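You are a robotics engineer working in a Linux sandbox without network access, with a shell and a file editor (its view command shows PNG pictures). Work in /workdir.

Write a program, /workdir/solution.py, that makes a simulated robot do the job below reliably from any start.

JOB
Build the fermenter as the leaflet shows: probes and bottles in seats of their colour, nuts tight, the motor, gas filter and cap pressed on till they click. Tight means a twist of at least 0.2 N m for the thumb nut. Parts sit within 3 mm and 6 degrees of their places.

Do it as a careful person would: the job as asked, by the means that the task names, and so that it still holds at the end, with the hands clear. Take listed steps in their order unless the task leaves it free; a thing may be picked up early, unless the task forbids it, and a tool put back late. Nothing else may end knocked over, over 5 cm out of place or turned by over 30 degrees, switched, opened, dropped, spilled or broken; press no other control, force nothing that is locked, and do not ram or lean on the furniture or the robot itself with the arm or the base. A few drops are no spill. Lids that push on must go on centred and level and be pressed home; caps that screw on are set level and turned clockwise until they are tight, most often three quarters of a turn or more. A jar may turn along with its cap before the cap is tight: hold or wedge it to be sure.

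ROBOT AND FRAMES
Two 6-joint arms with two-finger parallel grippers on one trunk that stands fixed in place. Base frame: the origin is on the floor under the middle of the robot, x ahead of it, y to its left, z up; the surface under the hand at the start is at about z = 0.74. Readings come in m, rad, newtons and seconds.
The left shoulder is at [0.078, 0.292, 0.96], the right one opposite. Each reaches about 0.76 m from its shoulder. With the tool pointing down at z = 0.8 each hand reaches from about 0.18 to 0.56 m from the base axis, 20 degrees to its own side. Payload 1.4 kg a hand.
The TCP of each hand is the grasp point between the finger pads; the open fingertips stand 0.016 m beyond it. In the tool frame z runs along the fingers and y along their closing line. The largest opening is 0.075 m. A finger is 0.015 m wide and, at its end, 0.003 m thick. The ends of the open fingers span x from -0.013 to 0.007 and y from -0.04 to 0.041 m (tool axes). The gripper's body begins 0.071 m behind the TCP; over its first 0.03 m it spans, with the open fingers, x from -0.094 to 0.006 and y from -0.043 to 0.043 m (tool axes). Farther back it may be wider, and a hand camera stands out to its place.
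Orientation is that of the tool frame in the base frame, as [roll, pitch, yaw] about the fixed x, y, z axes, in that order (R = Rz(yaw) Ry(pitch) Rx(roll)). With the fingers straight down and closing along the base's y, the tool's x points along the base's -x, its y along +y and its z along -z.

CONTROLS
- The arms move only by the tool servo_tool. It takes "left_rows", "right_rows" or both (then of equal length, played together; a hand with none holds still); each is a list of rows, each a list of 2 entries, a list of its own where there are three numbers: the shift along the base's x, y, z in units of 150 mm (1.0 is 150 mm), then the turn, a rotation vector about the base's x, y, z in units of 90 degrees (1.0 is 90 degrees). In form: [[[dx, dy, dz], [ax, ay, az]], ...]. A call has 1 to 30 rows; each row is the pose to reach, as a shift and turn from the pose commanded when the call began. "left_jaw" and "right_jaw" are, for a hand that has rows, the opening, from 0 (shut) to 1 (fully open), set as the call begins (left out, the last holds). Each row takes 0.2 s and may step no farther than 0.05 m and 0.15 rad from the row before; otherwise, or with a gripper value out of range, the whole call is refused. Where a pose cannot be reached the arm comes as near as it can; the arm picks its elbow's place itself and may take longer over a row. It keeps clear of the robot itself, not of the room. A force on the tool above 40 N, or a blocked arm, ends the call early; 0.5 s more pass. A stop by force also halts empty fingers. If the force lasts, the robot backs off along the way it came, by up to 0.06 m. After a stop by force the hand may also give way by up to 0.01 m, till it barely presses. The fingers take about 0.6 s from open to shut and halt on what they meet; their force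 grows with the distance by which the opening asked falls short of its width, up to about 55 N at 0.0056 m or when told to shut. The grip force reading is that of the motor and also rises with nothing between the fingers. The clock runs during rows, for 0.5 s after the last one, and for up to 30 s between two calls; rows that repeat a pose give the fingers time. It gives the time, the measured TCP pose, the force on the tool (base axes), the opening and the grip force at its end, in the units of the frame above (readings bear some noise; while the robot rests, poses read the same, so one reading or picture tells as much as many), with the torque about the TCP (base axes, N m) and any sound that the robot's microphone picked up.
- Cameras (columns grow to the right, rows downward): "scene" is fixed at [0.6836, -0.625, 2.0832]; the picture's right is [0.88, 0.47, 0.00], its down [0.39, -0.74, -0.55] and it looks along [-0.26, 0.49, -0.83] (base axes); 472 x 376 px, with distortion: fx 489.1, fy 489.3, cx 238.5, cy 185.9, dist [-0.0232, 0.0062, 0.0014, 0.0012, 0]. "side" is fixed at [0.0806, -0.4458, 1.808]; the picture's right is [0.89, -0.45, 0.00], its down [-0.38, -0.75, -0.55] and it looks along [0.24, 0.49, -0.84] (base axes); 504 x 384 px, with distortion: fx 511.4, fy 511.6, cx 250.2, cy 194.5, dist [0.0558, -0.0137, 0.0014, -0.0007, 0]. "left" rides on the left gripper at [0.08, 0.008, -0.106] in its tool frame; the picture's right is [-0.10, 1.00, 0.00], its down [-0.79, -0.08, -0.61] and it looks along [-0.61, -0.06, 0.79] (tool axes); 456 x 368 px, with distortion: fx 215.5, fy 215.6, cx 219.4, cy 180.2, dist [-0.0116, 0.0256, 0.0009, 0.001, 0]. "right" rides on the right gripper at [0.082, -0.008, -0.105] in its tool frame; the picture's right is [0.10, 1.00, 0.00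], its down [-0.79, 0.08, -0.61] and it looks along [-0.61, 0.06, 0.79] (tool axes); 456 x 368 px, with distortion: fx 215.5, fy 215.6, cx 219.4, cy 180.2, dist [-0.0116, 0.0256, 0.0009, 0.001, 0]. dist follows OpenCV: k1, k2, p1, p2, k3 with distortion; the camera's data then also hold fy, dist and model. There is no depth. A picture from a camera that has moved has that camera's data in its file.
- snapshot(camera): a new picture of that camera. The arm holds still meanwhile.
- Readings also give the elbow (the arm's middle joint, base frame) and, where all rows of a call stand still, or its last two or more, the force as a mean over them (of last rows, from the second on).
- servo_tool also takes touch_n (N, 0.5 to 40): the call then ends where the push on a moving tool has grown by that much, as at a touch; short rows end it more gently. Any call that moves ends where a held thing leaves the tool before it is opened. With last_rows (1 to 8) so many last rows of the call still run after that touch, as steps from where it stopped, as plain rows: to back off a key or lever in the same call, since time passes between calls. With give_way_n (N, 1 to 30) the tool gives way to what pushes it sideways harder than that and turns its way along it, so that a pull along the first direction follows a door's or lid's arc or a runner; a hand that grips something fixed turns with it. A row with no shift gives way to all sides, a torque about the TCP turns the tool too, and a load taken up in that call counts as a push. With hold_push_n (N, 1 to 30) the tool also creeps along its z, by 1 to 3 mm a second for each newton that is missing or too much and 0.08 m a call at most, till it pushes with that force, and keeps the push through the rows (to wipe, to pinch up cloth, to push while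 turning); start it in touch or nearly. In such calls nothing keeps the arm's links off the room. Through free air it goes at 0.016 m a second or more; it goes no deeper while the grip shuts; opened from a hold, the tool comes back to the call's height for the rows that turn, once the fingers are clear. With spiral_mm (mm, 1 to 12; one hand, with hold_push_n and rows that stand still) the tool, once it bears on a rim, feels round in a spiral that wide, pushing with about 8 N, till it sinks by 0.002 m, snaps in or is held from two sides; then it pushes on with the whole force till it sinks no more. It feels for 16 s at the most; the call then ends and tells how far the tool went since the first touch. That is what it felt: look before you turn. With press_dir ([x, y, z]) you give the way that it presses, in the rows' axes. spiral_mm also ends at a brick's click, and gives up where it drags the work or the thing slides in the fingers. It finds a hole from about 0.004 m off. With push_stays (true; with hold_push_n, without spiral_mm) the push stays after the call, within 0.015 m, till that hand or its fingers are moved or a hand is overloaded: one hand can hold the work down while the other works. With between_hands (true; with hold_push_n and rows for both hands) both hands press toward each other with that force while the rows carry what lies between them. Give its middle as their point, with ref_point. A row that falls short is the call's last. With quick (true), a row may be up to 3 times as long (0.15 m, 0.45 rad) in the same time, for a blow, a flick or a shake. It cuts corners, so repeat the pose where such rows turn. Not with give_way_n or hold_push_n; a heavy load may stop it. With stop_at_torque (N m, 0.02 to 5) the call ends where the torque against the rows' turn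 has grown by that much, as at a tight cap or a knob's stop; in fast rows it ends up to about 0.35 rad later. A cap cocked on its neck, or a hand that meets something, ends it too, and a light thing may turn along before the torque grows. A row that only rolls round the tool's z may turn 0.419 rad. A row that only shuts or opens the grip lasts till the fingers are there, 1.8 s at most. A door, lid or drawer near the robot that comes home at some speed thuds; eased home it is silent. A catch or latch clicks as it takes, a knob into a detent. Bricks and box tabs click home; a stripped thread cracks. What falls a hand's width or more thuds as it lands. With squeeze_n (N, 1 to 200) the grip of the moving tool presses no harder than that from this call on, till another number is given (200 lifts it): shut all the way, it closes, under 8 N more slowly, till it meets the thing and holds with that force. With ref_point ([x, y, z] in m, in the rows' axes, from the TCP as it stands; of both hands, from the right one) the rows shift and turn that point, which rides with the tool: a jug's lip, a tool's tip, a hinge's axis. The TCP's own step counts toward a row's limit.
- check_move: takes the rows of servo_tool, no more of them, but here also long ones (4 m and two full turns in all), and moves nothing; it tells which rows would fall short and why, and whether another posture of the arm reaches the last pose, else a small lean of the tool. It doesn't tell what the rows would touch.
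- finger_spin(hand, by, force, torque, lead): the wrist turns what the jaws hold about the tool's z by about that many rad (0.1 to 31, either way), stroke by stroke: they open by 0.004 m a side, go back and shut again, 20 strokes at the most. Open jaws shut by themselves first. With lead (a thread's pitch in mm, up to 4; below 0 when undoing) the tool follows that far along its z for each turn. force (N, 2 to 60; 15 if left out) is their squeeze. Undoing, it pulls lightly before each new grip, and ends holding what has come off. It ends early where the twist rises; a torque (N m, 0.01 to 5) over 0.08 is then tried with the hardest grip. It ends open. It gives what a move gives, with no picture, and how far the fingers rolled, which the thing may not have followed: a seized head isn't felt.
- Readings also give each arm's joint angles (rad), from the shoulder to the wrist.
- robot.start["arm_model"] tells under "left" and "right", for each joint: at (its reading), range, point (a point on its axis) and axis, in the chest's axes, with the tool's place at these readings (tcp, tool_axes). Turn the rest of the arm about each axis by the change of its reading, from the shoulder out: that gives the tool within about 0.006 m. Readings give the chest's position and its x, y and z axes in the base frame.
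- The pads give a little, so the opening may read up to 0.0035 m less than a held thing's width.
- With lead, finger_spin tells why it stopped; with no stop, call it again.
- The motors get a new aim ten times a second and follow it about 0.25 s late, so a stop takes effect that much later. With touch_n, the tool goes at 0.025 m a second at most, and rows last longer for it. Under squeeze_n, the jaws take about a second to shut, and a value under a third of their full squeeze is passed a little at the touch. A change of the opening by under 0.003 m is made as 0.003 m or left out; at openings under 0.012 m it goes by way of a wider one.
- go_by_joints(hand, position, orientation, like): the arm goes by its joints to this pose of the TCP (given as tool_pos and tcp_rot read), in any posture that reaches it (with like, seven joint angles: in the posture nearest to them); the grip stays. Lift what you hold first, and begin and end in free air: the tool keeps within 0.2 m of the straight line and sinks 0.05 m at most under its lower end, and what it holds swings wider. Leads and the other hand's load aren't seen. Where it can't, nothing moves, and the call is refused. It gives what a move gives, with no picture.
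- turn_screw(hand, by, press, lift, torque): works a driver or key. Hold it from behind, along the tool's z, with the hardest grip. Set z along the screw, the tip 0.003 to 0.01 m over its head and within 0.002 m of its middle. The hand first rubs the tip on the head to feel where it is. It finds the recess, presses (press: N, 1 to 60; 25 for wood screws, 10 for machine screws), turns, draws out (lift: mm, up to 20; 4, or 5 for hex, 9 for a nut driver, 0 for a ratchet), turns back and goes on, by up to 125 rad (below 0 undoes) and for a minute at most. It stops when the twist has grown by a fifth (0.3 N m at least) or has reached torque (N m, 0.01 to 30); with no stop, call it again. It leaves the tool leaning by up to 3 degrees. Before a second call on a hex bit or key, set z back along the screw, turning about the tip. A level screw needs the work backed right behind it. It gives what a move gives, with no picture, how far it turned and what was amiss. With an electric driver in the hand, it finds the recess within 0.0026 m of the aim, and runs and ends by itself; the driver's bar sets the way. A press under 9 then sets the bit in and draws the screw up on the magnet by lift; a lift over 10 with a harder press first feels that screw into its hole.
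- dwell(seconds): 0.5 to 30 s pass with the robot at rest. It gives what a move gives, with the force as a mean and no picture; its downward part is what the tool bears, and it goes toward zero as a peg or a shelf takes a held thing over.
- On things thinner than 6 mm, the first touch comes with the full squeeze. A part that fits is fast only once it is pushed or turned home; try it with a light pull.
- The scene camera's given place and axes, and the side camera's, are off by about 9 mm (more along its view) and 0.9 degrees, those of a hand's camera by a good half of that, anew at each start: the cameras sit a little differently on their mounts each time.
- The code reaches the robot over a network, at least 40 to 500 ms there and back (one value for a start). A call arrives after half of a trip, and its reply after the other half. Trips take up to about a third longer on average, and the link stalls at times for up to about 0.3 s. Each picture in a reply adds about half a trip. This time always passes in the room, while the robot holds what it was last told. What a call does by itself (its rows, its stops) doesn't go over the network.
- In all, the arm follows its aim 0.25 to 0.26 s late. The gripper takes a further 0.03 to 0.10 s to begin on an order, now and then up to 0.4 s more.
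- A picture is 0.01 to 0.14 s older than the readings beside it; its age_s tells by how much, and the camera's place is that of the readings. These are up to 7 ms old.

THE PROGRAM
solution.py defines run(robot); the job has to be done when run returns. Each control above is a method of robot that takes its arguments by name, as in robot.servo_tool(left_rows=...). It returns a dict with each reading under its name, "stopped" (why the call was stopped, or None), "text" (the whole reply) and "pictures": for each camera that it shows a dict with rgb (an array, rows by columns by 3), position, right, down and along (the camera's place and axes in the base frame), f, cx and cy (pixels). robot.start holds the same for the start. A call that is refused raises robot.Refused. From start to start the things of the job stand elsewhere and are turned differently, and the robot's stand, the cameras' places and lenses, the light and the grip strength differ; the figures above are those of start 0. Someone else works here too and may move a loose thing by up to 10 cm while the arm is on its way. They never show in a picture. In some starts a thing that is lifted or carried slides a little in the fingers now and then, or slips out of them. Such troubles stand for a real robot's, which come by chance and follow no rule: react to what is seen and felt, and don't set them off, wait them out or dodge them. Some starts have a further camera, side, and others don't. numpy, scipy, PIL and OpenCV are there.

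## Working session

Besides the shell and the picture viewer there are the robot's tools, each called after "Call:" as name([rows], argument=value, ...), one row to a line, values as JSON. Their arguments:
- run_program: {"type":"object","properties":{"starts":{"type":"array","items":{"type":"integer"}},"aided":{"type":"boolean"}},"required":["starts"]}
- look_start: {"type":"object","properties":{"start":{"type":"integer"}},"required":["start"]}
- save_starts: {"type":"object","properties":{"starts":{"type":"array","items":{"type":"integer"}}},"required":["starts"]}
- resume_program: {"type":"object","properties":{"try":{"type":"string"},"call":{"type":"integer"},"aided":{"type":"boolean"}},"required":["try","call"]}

Start 0 reads:
time_s: 0.0
left_tool_pos: [0.2789, 0.1823, 1.0183]
left_tcp_rot: [-3.138, 0.0, 3.129]
left_ft_force: [-0.7, -0.5, 0.7]
left_moment: [-0.02, -0.01, 0.02]
left_opening: 0.0749
left_finger_force: 0.1
left_joint angles: [0.421, 0.068, 0.0, 1.602, 1.47, 1.567, 0.408]
left_elbow: [0.0951, 0.284, 1.2231]
right_tool_pos: [0.2827, -0.4327, 1.0142]
right_tcp_rot: [-3.136, -0.011, 3.129]
right_ft_force: [-0.3, 0.3, -0.1]
right_moment: [-0.02, 0.01, -0.01]
right_opening: 0.0749
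right_finger_force: 0.1
right_joint angles: [-0.457, 0.113, 0.0, 1.573, 1.464, 1.58, -0.447]
right_elbow: [0.1051, -0.3219, 1.222]
chest position: [-0.0001, -0.0001, 0.9599]
chest axes: [[1.0, -0.0002, 0.0], [0.0002, 1.0, 0.0], [0.0, 0.0, 1.0]]
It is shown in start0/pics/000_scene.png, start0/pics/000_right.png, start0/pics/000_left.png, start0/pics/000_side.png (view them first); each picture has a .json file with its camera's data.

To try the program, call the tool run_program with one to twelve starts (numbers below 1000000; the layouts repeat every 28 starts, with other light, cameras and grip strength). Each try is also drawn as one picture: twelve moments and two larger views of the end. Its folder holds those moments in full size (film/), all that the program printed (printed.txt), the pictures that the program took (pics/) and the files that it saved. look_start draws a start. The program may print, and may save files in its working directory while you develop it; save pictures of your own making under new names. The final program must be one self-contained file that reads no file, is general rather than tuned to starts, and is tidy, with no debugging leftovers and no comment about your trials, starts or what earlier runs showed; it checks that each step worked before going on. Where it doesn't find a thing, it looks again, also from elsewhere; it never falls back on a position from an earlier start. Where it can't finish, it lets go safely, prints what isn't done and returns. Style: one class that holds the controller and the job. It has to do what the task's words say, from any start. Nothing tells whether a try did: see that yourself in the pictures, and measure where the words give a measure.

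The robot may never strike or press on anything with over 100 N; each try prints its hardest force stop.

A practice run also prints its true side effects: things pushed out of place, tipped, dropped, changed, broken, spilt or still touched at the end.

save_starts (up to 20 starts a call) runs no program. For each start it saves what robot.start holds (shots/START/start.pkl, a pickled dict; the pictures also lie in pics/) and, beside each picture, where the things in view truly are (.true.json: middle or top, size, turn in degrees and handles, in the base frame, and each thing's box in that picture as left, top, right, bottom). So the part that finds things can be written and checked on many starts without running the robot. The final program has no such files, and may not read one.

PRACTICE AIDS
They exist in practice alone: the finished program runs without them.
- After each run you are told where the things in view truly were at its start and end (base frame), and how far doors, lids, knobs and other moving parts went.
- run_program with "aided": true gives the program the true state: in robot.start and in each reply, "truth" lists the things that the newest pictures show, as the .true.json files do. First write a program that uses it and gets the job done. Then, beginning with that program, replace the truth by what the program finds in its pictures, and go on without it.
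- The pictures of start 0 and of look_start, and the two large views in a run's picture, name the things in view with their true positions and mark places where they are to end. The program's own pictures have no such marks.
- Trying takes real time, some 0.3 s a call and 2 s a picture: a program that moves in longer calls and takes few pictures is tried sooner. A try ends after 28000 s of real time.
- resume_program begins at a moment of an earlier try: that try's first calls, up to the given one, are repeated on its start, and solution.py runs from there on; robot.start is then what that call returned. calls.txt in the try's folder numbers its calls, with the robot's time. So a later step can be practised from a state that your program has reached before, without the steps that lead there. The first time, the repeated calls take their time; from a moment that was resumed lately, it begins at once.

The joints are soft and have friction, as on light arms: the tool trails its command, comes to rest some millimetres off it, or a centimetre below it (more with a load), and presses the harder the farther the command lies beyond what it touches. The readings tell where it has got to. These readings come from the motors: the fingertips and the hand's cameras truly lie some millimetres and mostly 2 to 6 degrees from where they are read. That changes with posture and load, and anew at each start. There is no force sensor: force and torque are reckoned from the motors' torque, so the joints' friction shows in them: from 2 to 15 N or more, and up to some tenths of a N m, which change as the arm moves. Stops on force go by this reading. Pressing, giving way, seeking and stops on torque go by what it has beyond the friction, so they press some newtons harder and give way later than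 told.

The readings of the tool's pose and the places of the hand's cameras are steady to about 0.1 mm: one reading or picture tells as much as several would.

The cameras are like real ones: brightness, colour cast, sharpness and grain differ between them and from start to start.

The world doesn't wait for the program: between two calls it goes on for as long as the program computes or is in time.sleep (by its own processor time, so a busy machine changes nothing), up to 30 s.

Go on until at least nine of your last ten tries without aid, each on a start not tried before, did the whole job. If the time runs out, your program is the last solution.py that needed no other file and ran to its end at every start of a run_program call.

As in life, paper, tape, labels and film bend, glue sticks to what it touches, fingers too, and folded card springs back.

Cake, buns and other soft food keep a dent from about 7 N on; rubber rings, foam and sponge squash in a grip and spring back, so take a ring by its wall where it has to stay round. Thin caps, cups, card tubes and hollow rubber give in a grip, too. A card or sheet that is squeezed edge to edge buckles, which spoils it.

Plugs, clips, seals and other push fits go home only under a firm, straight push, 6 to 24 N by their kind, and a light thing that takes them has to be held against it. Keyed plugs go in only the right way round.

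```bash
cd /workdir && ls -laR . | head -50 && cat start0/pics/*.json; nproc; free -g; python3 -c "import cv2, numpy, scipy; print(cv2.__version__, numpy.__version__, scipy.__version__)"; python3 --version; pip list 2>/dev/null
```

```text
.:
total 16
drwxr-xr-x  4 agent agent 4096 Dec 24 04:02 .
drwxr-xr-x 22 root  root  4096 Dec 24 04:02 ..
drwxr-xr-x  2 agent agent 4096 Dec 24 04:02 pics
drwxr-xr-x  3 agent agent 4096 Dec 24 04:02 start0

./pics:
total 8
drwxr-xr-x 2 agent agent 4096 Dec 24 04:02 .
drwxr-xr-x 4 agent agent 4096 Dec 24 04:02 ..

./start0:
total 12
drwxr-xr-x 3 agent agent 4096 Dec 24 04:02 .
drwxr-xr-x 4 agent agent 4096 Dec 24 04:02 ..
drwxr-xr-x 2 agent agent 4096 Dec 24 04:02 pics

./start0/pics:
total 1028
drwxr-xr-x 2 agent agent   4096 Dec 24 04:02 .
drwxr-xr-x 3 agent agent   4096 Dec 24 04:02 ..
-rw-r--r-- 1 agent agent    275 Jan  1  1970 000_left.json
-rw-r--r-- 1 agent agent 232871 Jan  1  1970 000_left.png
-rw-r--r-- 1 agent agent    276 Jan  1  1970 000_right.json
-rw-r--r-- 1 agent agent 247464 Jan  1  1970 000_right.png
-rw-r--r-- 1 agent agent    275 Jan  1  1970 000_scene.json
-rw-r--r-- 1 agent agent 271766 Jan  1  1970 000_scene.png
-rw-r--r-- 1 agent agent    274 Jan  1  1970 000_side.json
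-rw-r--r-- 1 agent agent 266863 Jan  1  1970 000_side.png
{"position": [0.1993, 0.1914, 1.1251], "right": [0.111, 0.9939, -0.0033], "down": [0.786, -0.0857, 0.6122], "along": [0.6081, -0.0705, -0.7907], "f": 215.5, "cx": 219.4, "cy": 180.2, "fy": 215.6, "dist": [-0.0116, 0.0256, 0.0009, 0.001, 0], "model": "radial", "age_s": 0.036}{"position": [0.2025, -0.4395, 1.1195], "right": [-0.0853, 0.9963, -0.0032], "down": [0.7941, 0.0699, 0.6038], "along": [0.6017, 0.049, -0.7972], "f": 215.5, "cx": 219.4, "cy": 180.2, "fy": 215.6, "dist": [-0.0116, 0.0256, 0.0009, 0.001, 0], "model": "radial", "age_s": 0.031}{"position": [0.6836, -0.625, 2.0832], "right": [0.8847, 0.4662, 0.0], "down": [0.3891, -0.7385, -0.5506], "along": [-0.2567, 0.4871, -0.8347], "f": 489.1, "cx": 238.5, "cy": 185.9, "fy": 489.3, "dist": [-0.0232, 0.0062, 0.0014, 0.0012, 0], "model": "radial", "age_s": 0.087}{"position": [0.0806, -0.4458, 1.808], "right": [0.8943, -0.4474, 0.0], "down": [-0.375, -0.7495, -0.5456], "along": [0.2441, 0.488, -0.838], "f": 511.4, "cx": 250.2, "cy": 194.5, "fy": 511.6, "dist": [0.0558, -0.0137, 0.0014, -0.0007, 0], "model": "radial", "age_s": 0.066}2
               total        used        free      shared  buff/cache   available
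Mem:               3           0           3           0           0           3
Swap:              0           0           0
4.12.0 2.3.5 1.16.1
Python 3.13.15
```

View /workdir/start0/pics/000_scene.png

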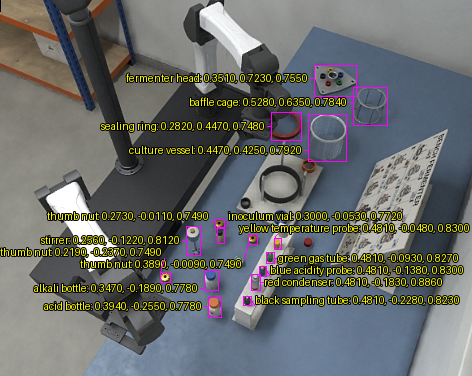

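View /workdir/start0/pics/000_side.png

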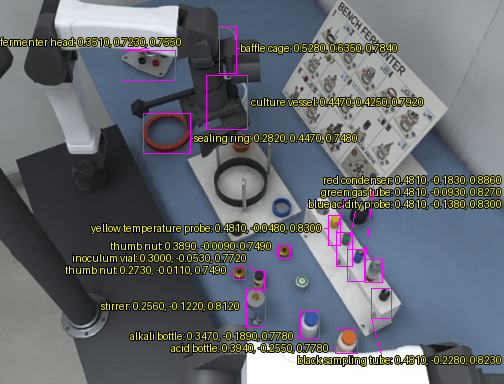

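View /workdir/start0/pics/000_left.png

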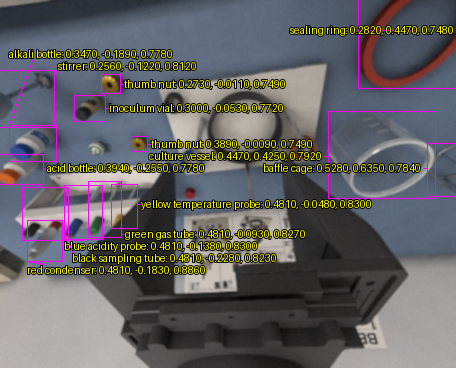

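View /workdir/start0/pics/000_right.png

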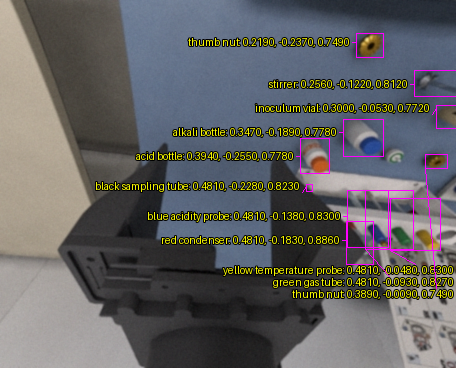

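Call:
save_starts(starts=[0,1,2,3,4,5,6,7,8,9,10,11,12,13,14,15,16,17,18,19])

```text
shots/0: start.pkl, pics/000_scene.true.json, pics/000_right.true.json, pics/000_left.true.json, pics/000_side.true.json
shots/1: start.pkl, pics/000_scene.true.json, pics/000_right.true.json, pics/000_left.true.json, pics/000_side.true.json
shots/2: start.pkl, pics/000_scene.true.json, pics/000_right.true.json, pics/000_left.true.json, pics/000_side.true.json
shots/3: start.pkl, pics/000_scene.true.json, pics/000_right.true.json, pics/000_left.true.json, pics/000_side.true.json
shots/4: start.pkl, pics/000_scene.true.json, pics/000_right.true.json, pics/000_left.true.json, pics/000_side.true.json
shots/5: start.pkl, pics/000_scene.true.json, pics/000_right.true.json, pics/000_left.true.json, pics/000_side.true.json
shots/6: start.pkl, pics/000_scene.true.json, pics/000_right.true.json, pics/000_left.true.json, pics/000_side.true.json
shots/7: start.pkl, pics/000_scene.true.json, pics/000_right.true.json, pics/000_left.true.json, pics/000_side.true.json
shots/8: start.pkl, pics/000_scene.true.json, pics/000_right.true.json, pics/000_left.true.json, pics/000_side.true.json
shots/9: start.pkl, pics/000_scene.true.json, pics/000_right.true.json, pics/000_left.true.json, pics/000_side.true.json
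shots/10: start.pkl, pics/000_scene.true.json, pics/000_right.true.json, pics/000_left.true.json, pics/000_side.true.json
shots/11: start.pkl, pics/000_scene.true.json, pics/000_right.true.json, pics/000_left.true.json, pics/000_side.true.json
shots/12: start.pkl, pics/000_scene.true.json, pics/000_right.true.json, pics/000_left.true.json, pics/000_side.true.json
shots/13: start.pkl, pics/000_scene.true.json, pics/000_right.true.json, pics/000_left.true.json, pics/000_side.true.json
shots/14: start.pkl, pics/000_scene.true.json, pics/000_right.true.json, pics/000_left.true.json, pics/000_side.true.json
shots/15: start.pkl, pics/000_scene.true.json, pics/000_right.true.json, pics/000_left.true.json, pics/000_side.true.json
shots/16: start.pkl, pics/000_scene.true.json, pics/000_right.true.json, pics/000_left.true.json, pics/000_side.true.json
shots/17: start.pkl, pics/000_scene.true.json, pics/000_right.true.json, pics/000_left.true.json, pics/000_side.true.json
shots/18: start.pkl, pics/000_scene.true.json, pics/000_right.true.json, pics/000_left.true.json, pics/000_side.true.json
shots/19: start.pkl, pics/000_scene.true.json, pics/000_right.true.json, pics/000_left.true.json, pics/000_side.true.json
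```

Call:
save_starts(starts=[20,21,22,23,24,25,26,27,28,29,30,31,32,33,34,35,36,37,38,39])

```text
shots/20: start.pkl, pics/000_scene.true.json, pics/000_right.true.json, pics/000_left.true.json, pics/000_side.true.json
shots/21: start.pkl, pics/000_scene.true.json, pics/000_right.true.json, pics/000_left.true.json, pics/000_side.true.json
shots/22: start.pkl, pics/000_scene.true.json, pics/000_right.true.json, pics/000_left.true.json, pics/000_side.true.json
shots/23: start.pkl, pics/000_scene.true.json, pics/000_right.true.json, pics/000_left.true.json, pics/000_side.true.json
shots/24: start.pkl, pics/000_scene.true.json, pics/000_right.true.json, pics/000_left.true.json, pics/000_side.true.json
shots/25: start.pkl, pics/000_scene.true.json, pics/000_right.true.json, pics/000_left.true.json, pics/000_side.true.json
shots/26: start.pkl, pics/000_scene.true.json, pics/000_right.true.json, pics/000_left.true.json, pics/000_side.true.json
shots/27: start.pkl, pics/000_scene.true.json, pics/000_right.true.json, pics/000_left.true.json, pics/000_side.true.json
shots/28: start.pkl, pics/000_scene.true.json, pics/000_right.true.json, pics/000_left.true.json, pics/000_side.true.json
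shots/29: start.pkl, pics/000_scene.true.json, pics/000_right.true.json, pics/000_left.true.json, pics/000_side.true.json
shots/30: start.pkl, pics/000_scene.true.json, pics/000_right.true.json, pics/000_left.true.json, pics/000_side.true.json
shots/31: start.pkl, pics/000_scene.true.json, pics/000_right.true.json, pics/000_left.true.json, pics/000_side.true.json
shots/32: start.pkl, pics/000_scene.true.json, pics/000_right.true.json, pics/000_left.true.json, pics/000_side.true.json
shots/33: start.pkl, pics/000_scene.true.json, pics/000_right.true.json, pics/000_left.true.json, pics/000_side.true.json
shots/34: start.pkl, pics/000_scene.true.json, pics/000_right.true.json, pics/000_left.true.json, pics/000_side.true.json
shots/35: start.pkl, pics/000_scene.true.json, pics/000_right.true.json, pics/000_left.true.json, pics/000_side.true.json
shots/36: start.pkl, pics/000_scene.true.json, pics/000_right.true.json, pics/000_left.true.json, pics/000_side.true.json
shots/37: start.pkl, pics/000_scene.true.json, pics/000_right.true.json, pics/000_left.true.json, pics/000_side.true.json
shots/38: start.pkl, pics/000_scene.true.json, pics/000_right.true.json, pics/000_left.true.json, pics/000_side.true.json
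shots/39: start.pkl, pics/000_scene.true.json, pics/000_right.true.json, pics/000_left.true.json, pics/000_side.true.json
```

```bash
cd /workdir && ls -R shots/0; cat shots/0/pics/000_scene.true.json; echo; python3 -c "
import pickle
d=pickle.load(open('shots/0/start.pkl','rb'))
for k,v in d.items():
    if k=='pictures':
        for c,p in v.items(): print(c,{a:(b if a!='rgb' else b.shape) for a,b in p.items()})
    else: print(k,':',v)
"
```

```text
shots/0:
pics
start.pkl

shots/0/pics:
000_left.json
000_left.png
000_left.true.json
000_right.json
000_right.png
000_right.true.json
000_scene.json
000_scene.png
000_scene.true.json
000_side.json
000_side.png
000_side.true.json
{"time_s": 0.0, "things": [{"name": "culture vessel", "centre": [0.447, 0.425, 0.792], "size": [0.116, 0.116, 0.105], "yaw": -85.0, "tilt": 0, "foot_top_z": [0.74, 0.845], "box": [308, 114, 346, 161]}, {"name": "baffle cage", "centre": [0.528, 0.635, 0.784], "size": [0.102, 0.102, 0.088], "yaw": 178.0, "tilt": 0, "foot_top_z": [0.74, 0.828], "box": [353, 87, 387, 125]}, {"name": "sealing ring", "centre": [0.282, 0.447, 0.748], "size": [0.126, 0.126, 0.016], "yaw": -102.0, "tilt": 0, "foot_top_z": [0.74, 0.756], "box": [271, 112, 301, 140]}, {"name": "fermenter head", "centre": [0.351, 0.723, 0.755], "size": [0.173, 0.155, 0.03], "yaw": 177.0, "tilt": 0, "foot_top_z": [0.74, 0.77], "handles": [[0.352, 0.736, 0.764]], "box": [314, 65, 356, 96]}, {"name": "stirrer", "centre": [0.256, -0.122, 0.812], "size": [0.036, 0.036, 0.144], "yaw": 76.0, "tilt": 0, "foot_top_z": [0.74, 0.884], "box": [186, 226, 200, 255]}, {"name": "blue acidity probe", "centre": [0.481, -0.138, 0.83], "size": [0.018, 0.018, 0.14], "yaw": -90.0, "tilt": 0, "foot_top_z": [0.76, 0.9], "box": [259, 266, 266, 276]}, {"name": "yellow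 temperature probe", "centre": [0.481, -0.048, 0.83], "size": [0.018, 0.018, 0.12], "yaw": -90.0, "tilt": 0, "foot_top_z": [0.77, 0.89], "box": [274, 238, 281, 249]}, {"name": "black sampling tube", "centre": [0.481, -0.228, 0.823], "size": [0.018, 0.018, 0.142], "yaw": -90.0, "tilt": 0, "foot_top_z": [0.752, 0.894], "box": [243, 296, 251, 305]}, {"name": "green gas tube", "centre": [0.481, -0.093, 0.827], "size": [0.018, 0.018, 0.146], "yaw": -90.0, "tilt": 0, "foot_top_z": [0.754, 0.9], "box": [266, 252, 274, 263]}, {"name": "red condenser", "centre": [0.481, -0.183, 0.886], "size": [0.022, 0.022, 0.1], "yaw": -90.0, "tilt": 0, "foot_top_z": [0.836, 0.936], "box": [251, 274, 260, 290]}, {"name": "acid bottle", "centre": [0.394, -0.255, 0.778], "size": [0.036, 0.036, 0.076], "yaw": -55.0, "tilt": 0, "foot_top_z": [0.74, 0.816], "box": [208, 297, 221, 317]}, {"name": "alkali bottle", "centre": [0.347, -0.189, 0.778], "size": [0.036, 0.036, 0.076], "yaw": -173.0, "tilt": 0, "foot_top_z": [0.74, 0.816], "box": [204, 270, 218, 290]}, {"name": "inoculum vial", "centre": [0.3, -0.053, 0.772], "size": [0.022, 0.022, 0.064], "yaw": -94.0, "tilt": 0, "foot_top_z": [0.74, 0.804], "box": [217, 227, 224, 243]}, {"name": "thumb nut", "centre": [0.389, -0.009, 0.749], "size": [0.028, 0.028, 0.019], "yaw": -164.0, "tilt": 0, "foot_top_z": [0.74, 0.759], "box": [248, 234, 257, 244]}, {"name": "thumb nut", "centre": [0.273, -0.011, 0.749], "size": [0.028, 0.028, 0.019], "yaw": 180.0, "tilt": 0, "foot_top_z": [0.74, 0.759], "box": [215, 219, 224, 228]}, {"name": "thumb nut", "centre": [0.219, -0.237, 0.749], "size": [0.028, 0.028, 0.019], "yaw": -95.0, "tilt": 0, "foot_top_z": [0.74, 0.759], "box": [160, 272, 170, 282]}]}
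stopped : None
text : time_s: 0.0
left_tool_pos: [0.2789, 0.1823, 1.0183]
left_tcp_rot: [-3.138, 0.0, 3.129]
left_ft_force: [-0.7, -0.5, 0.7]
left_moment: [-0.02, -0.01, 0.02]
left_opening: 0.0749
left_finger_force: 0.1
left_joint angles: [0.421, 0.068, 0.0, 1.602, 1.47, 1.567, 0.408]
left_elbow: [0.0951, 0.284, 1.2231]
right_tool_pos: [0.2827, -0.4327, 1.0142]
right_tcp_rot: [-3.136, -0.011, 3.129]
right_ft_force: [-0.3, 0.3, -0.1]
right_moment: [-0.02, 0.01, -0.01]
right_opening: 0.0749
right_finger_force: 0.1
right_joint angles: [-0.457, 0.113, 0.0, 1.573, 1.464, 1.58, -0.447]
right_elbow: [0.1051, -0.3219, 1.222]
chest position: [-0.0001, -0.0001, 0.9599]
chest axes: [[1.0, -0.0002, 0.0], [0.0002, 1.0, 0.0], [0.0, 0.0, 1.0]]
time_s : 0.0
left_tool_pos : [0.2789, 0.1823, 1.0183]
left_tcp_rot : [-3.138, 0.0, 3.129]
left_ft_force : [-0.7, -0.5, 0.7]
left_moment : [-0.02, -0.01, 0.02]
left_opening : 0.0749
left_finger_force : 0.1
left_joint angles : [0.421, 0.068, 0.0, 1.602, 1.47, 1.567, 0.408]
left_elbow : [0.0951, 0.284, 1.2231]
right_tool_pos : [0.2827, -0.4327, 1.0142]
right_tcp_rot : [-3.136, -0.011, 3.129]
right_ft_force : [-0.3, 0.3, -0.1]
right_moment : [-0.02, 0.01, -0.01]
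right_opening : 0.0749
right_finger_force : 0.1
right_joint angles : [-0.457, 0.113, 0.0, 1.573, 1.464, 1.58, -0.447]
right_elbow : [0.1051, -0.3219, 1.222]
chest position : [-0.0001, -0.0001, 0.9599]
chest axes : [[1.0, -0.0002, 0.0], [0.0002, 1.0, 0.0], [0.0, 0.0, 1.0]]
scene {'position': array([ 0.6836, -0.625 ,  2.0832]), 'right': array([0.8847, 0.4662, 0.    ]), 'down': array([ 0.3891, -0.7385, -0.5506]), 'along': array([-0.2567,  0.4871, -0.8347]), 'f': 489.1, 'cx': 238.5, 'cy': 185.9, 'fy': 489.3, 'dist': array([-0.0232,  0.0062,  0.0014,  0.0012,  0.    ]), 'model': 'radial', 'age_s': 0.087, 'rgb': (376, 472, 3)}
right {'position': array([ 0.2025, -0.4395,  1.1195]), 'right': array([-0.0853,  0.9963, -0.0032]), 'down': array([0.7941, 0.0699, 0.6038]), 'along': array([ 0.6017,  0.049 , -0.7972]), 'f': 215.5, 'cx': 219.4, 'cy': 180.2, 'fy': 215.6, 'dist': array([-0.0116,  0.0256,  0.0009,  0.001 ,  0.    ]), 'model': 'radial', 'age_s': 0.031, 'rgb': (368, 456, 3)}
left {'position': array([0.1993, 0.1914, 1.1251]), 'right': array([ 0.111 ,  0.9939, -0.0033]), 'down': array([ 0.786 , -0.0857,  0.6122]), 'along': array([ 0.6081, -0.0705, -0.7907]), 'f': 215.5, 'cx': 219.4, 'cy': 180.2, 'fy': 215.6, 'dist': array([-0.0116,  0.0256,  0.0009,  0.001 ,  0.    ]), 'model': 'radial', 'age_s': 0.036, 'rgb': (368, 456, 3)}
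side {'position': array([ 0.0806, -0.4458,  1.808 ]), 'right': array([ 0.8943, -0.4474,  0.    ]), 'down': array([-0.375 , -0.7495, -0.5456]), 'along': array([ 0.2441,  0.488 , -0.838 ]), 'f': 511.4, 'cx': 250.2, 'cy': 194.5, 'fy': 511.6, 'dist': array([ 0.0558, -0.0137,  0.0014, -0.0007,  0.    ]), 'model': 'radial', 'age_s': 0.066, 'rgb': (384, 504, 3)}
arm_model : {'left': {'at': [0.42115, 0.06877, 0.0, 1.60204, 1.46922, 1.56713, 0.40841], 'range': [[-2.58309, 3.01942], [-1.53589, 2.05949], [0.0, 0.0], [0.03491, 3.05433], [-1.53589, 1.53589], [0.03491, 3.10669], [-2.05949, 2.05949]], 'point': [[0.06, 0.3, -0.0409], [0.0782, 0.2918, 0.0], [0.0782, 0.2918, 0.0], [0.0948, 0.2844, 0.2634], [0.3227, 0.1823, 0.2986], [0.3589, 0.1661, 0.2247], [0.3229, 0.1821, 0.1893]], 'axis': [[0.0, 0.0, -1.0], [0.4089, 0.9126, 0.0], [0.0, 0.0, 0.0], [0.4089, 0.9126, 0.0], [0.4089, 0.9126, 0.0], [0.9126, -0.4089, 0.0017], [0.0, 0.004, 1.0]], 'slides': [False, False, False, False, False, False, False], 'tcp': [0.2789, 0.1821, 0.0583], 'tool_axes': [[-0.9999, 0.0128, -0.0001], [0.0128, 0.9999, -0.004], [0.0, -0.004, -1.0]]}, 'right': {'at': [-0.4578, 0.11257, 0.0, 1.57184, 1.46381, 1.57952, -0.44628], 'range': [[-2.58309, 3.01942], [-1.53589, 2.05949], [0.0, 0.0], [0.03491, 3.05433], [-1.53589, 1.53589], [0.03491, 3.10669], [-2.05949, 2.05949]], 'point': [[0.06, -0.3, -0.0409], [0.078, -0.3088, 0.0], [0.078, -0.3088, 0.0], [0.1046, -0.3219, 0.2623], [0.329, -0.4325, 0.2942], [0.364, -0.4498, 0.2199], [0.3282, -0.4325, 0.1849]], 'axis': [[0.0, 0.0, 1.0], [0.442, 0.897, 0.0], [0.0, 0.0, 0.0], [0.442, 0.897, 0.0], [0.442, 0.897, 0.0], [-0.897, 0.442, 0.0067], [-0.0099, -0.0048, -0.9999]], 'slides': [False, False, False, False, False, False, False], 'tcp': [0.2829, -0.4326, 0.0543], 'tool_axes':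 [[-0.9999, 0.0116, 0.0098], [0.0115, 0.9999, -0.005], [-0.0099, -0.0048, -0.9999]]}}
```

```bash
cd /workdir && mkdir -p v && cat > tools.py <<'E'
import cv2, numpy as np, pickle, json, glob, os, sys
def up(img,s=2,interp=cv2.INTER_CUBIC): return cv2.resize(img,None,fx=s,fy=s,interpolation=interp)
def grid(imgs,cols):
    h=max(i.shape[0] for i in imgs); w=max(i.shape[1] for i in imgs)
    rows=(len(imgs)+cols-1)//cols
    G=np.zeros((rows*h,cols*w,3),np.uint8)
    for k,i in enumerate(imgs):
        G[(k//cols)*h:(k//cols)*h+i.shape[0],(k%cols)*w:(k%cols)*w+i.shape[1]]=i
    return G
E
python3 -c "
from tools import *
ims=[up(cv2.imread(f'shots/0/pics/000_{c}.png'),2) for c in ['scene','side','left','right']]
cv2.imwrite('v/a.png',grid(ims,2))
ims=[cv2.imread(f'shots/{s}/pics/000_scene.png') for s in range(12)]
print([i.shape for i in ims])
cv2.imwrite('v/b.png',grid(ims,4))
"
```

```text
[(376, 472, 3), (376, 472, 3), (376, 472, 3), (376, 472, 3), (376, 472, 3), (376, 472, 3), (376, 472, 3), (376, 472, 3), (376, 472, 3), (376, 472, 3), (376, 472, 3), (376, 472, 3)]
```

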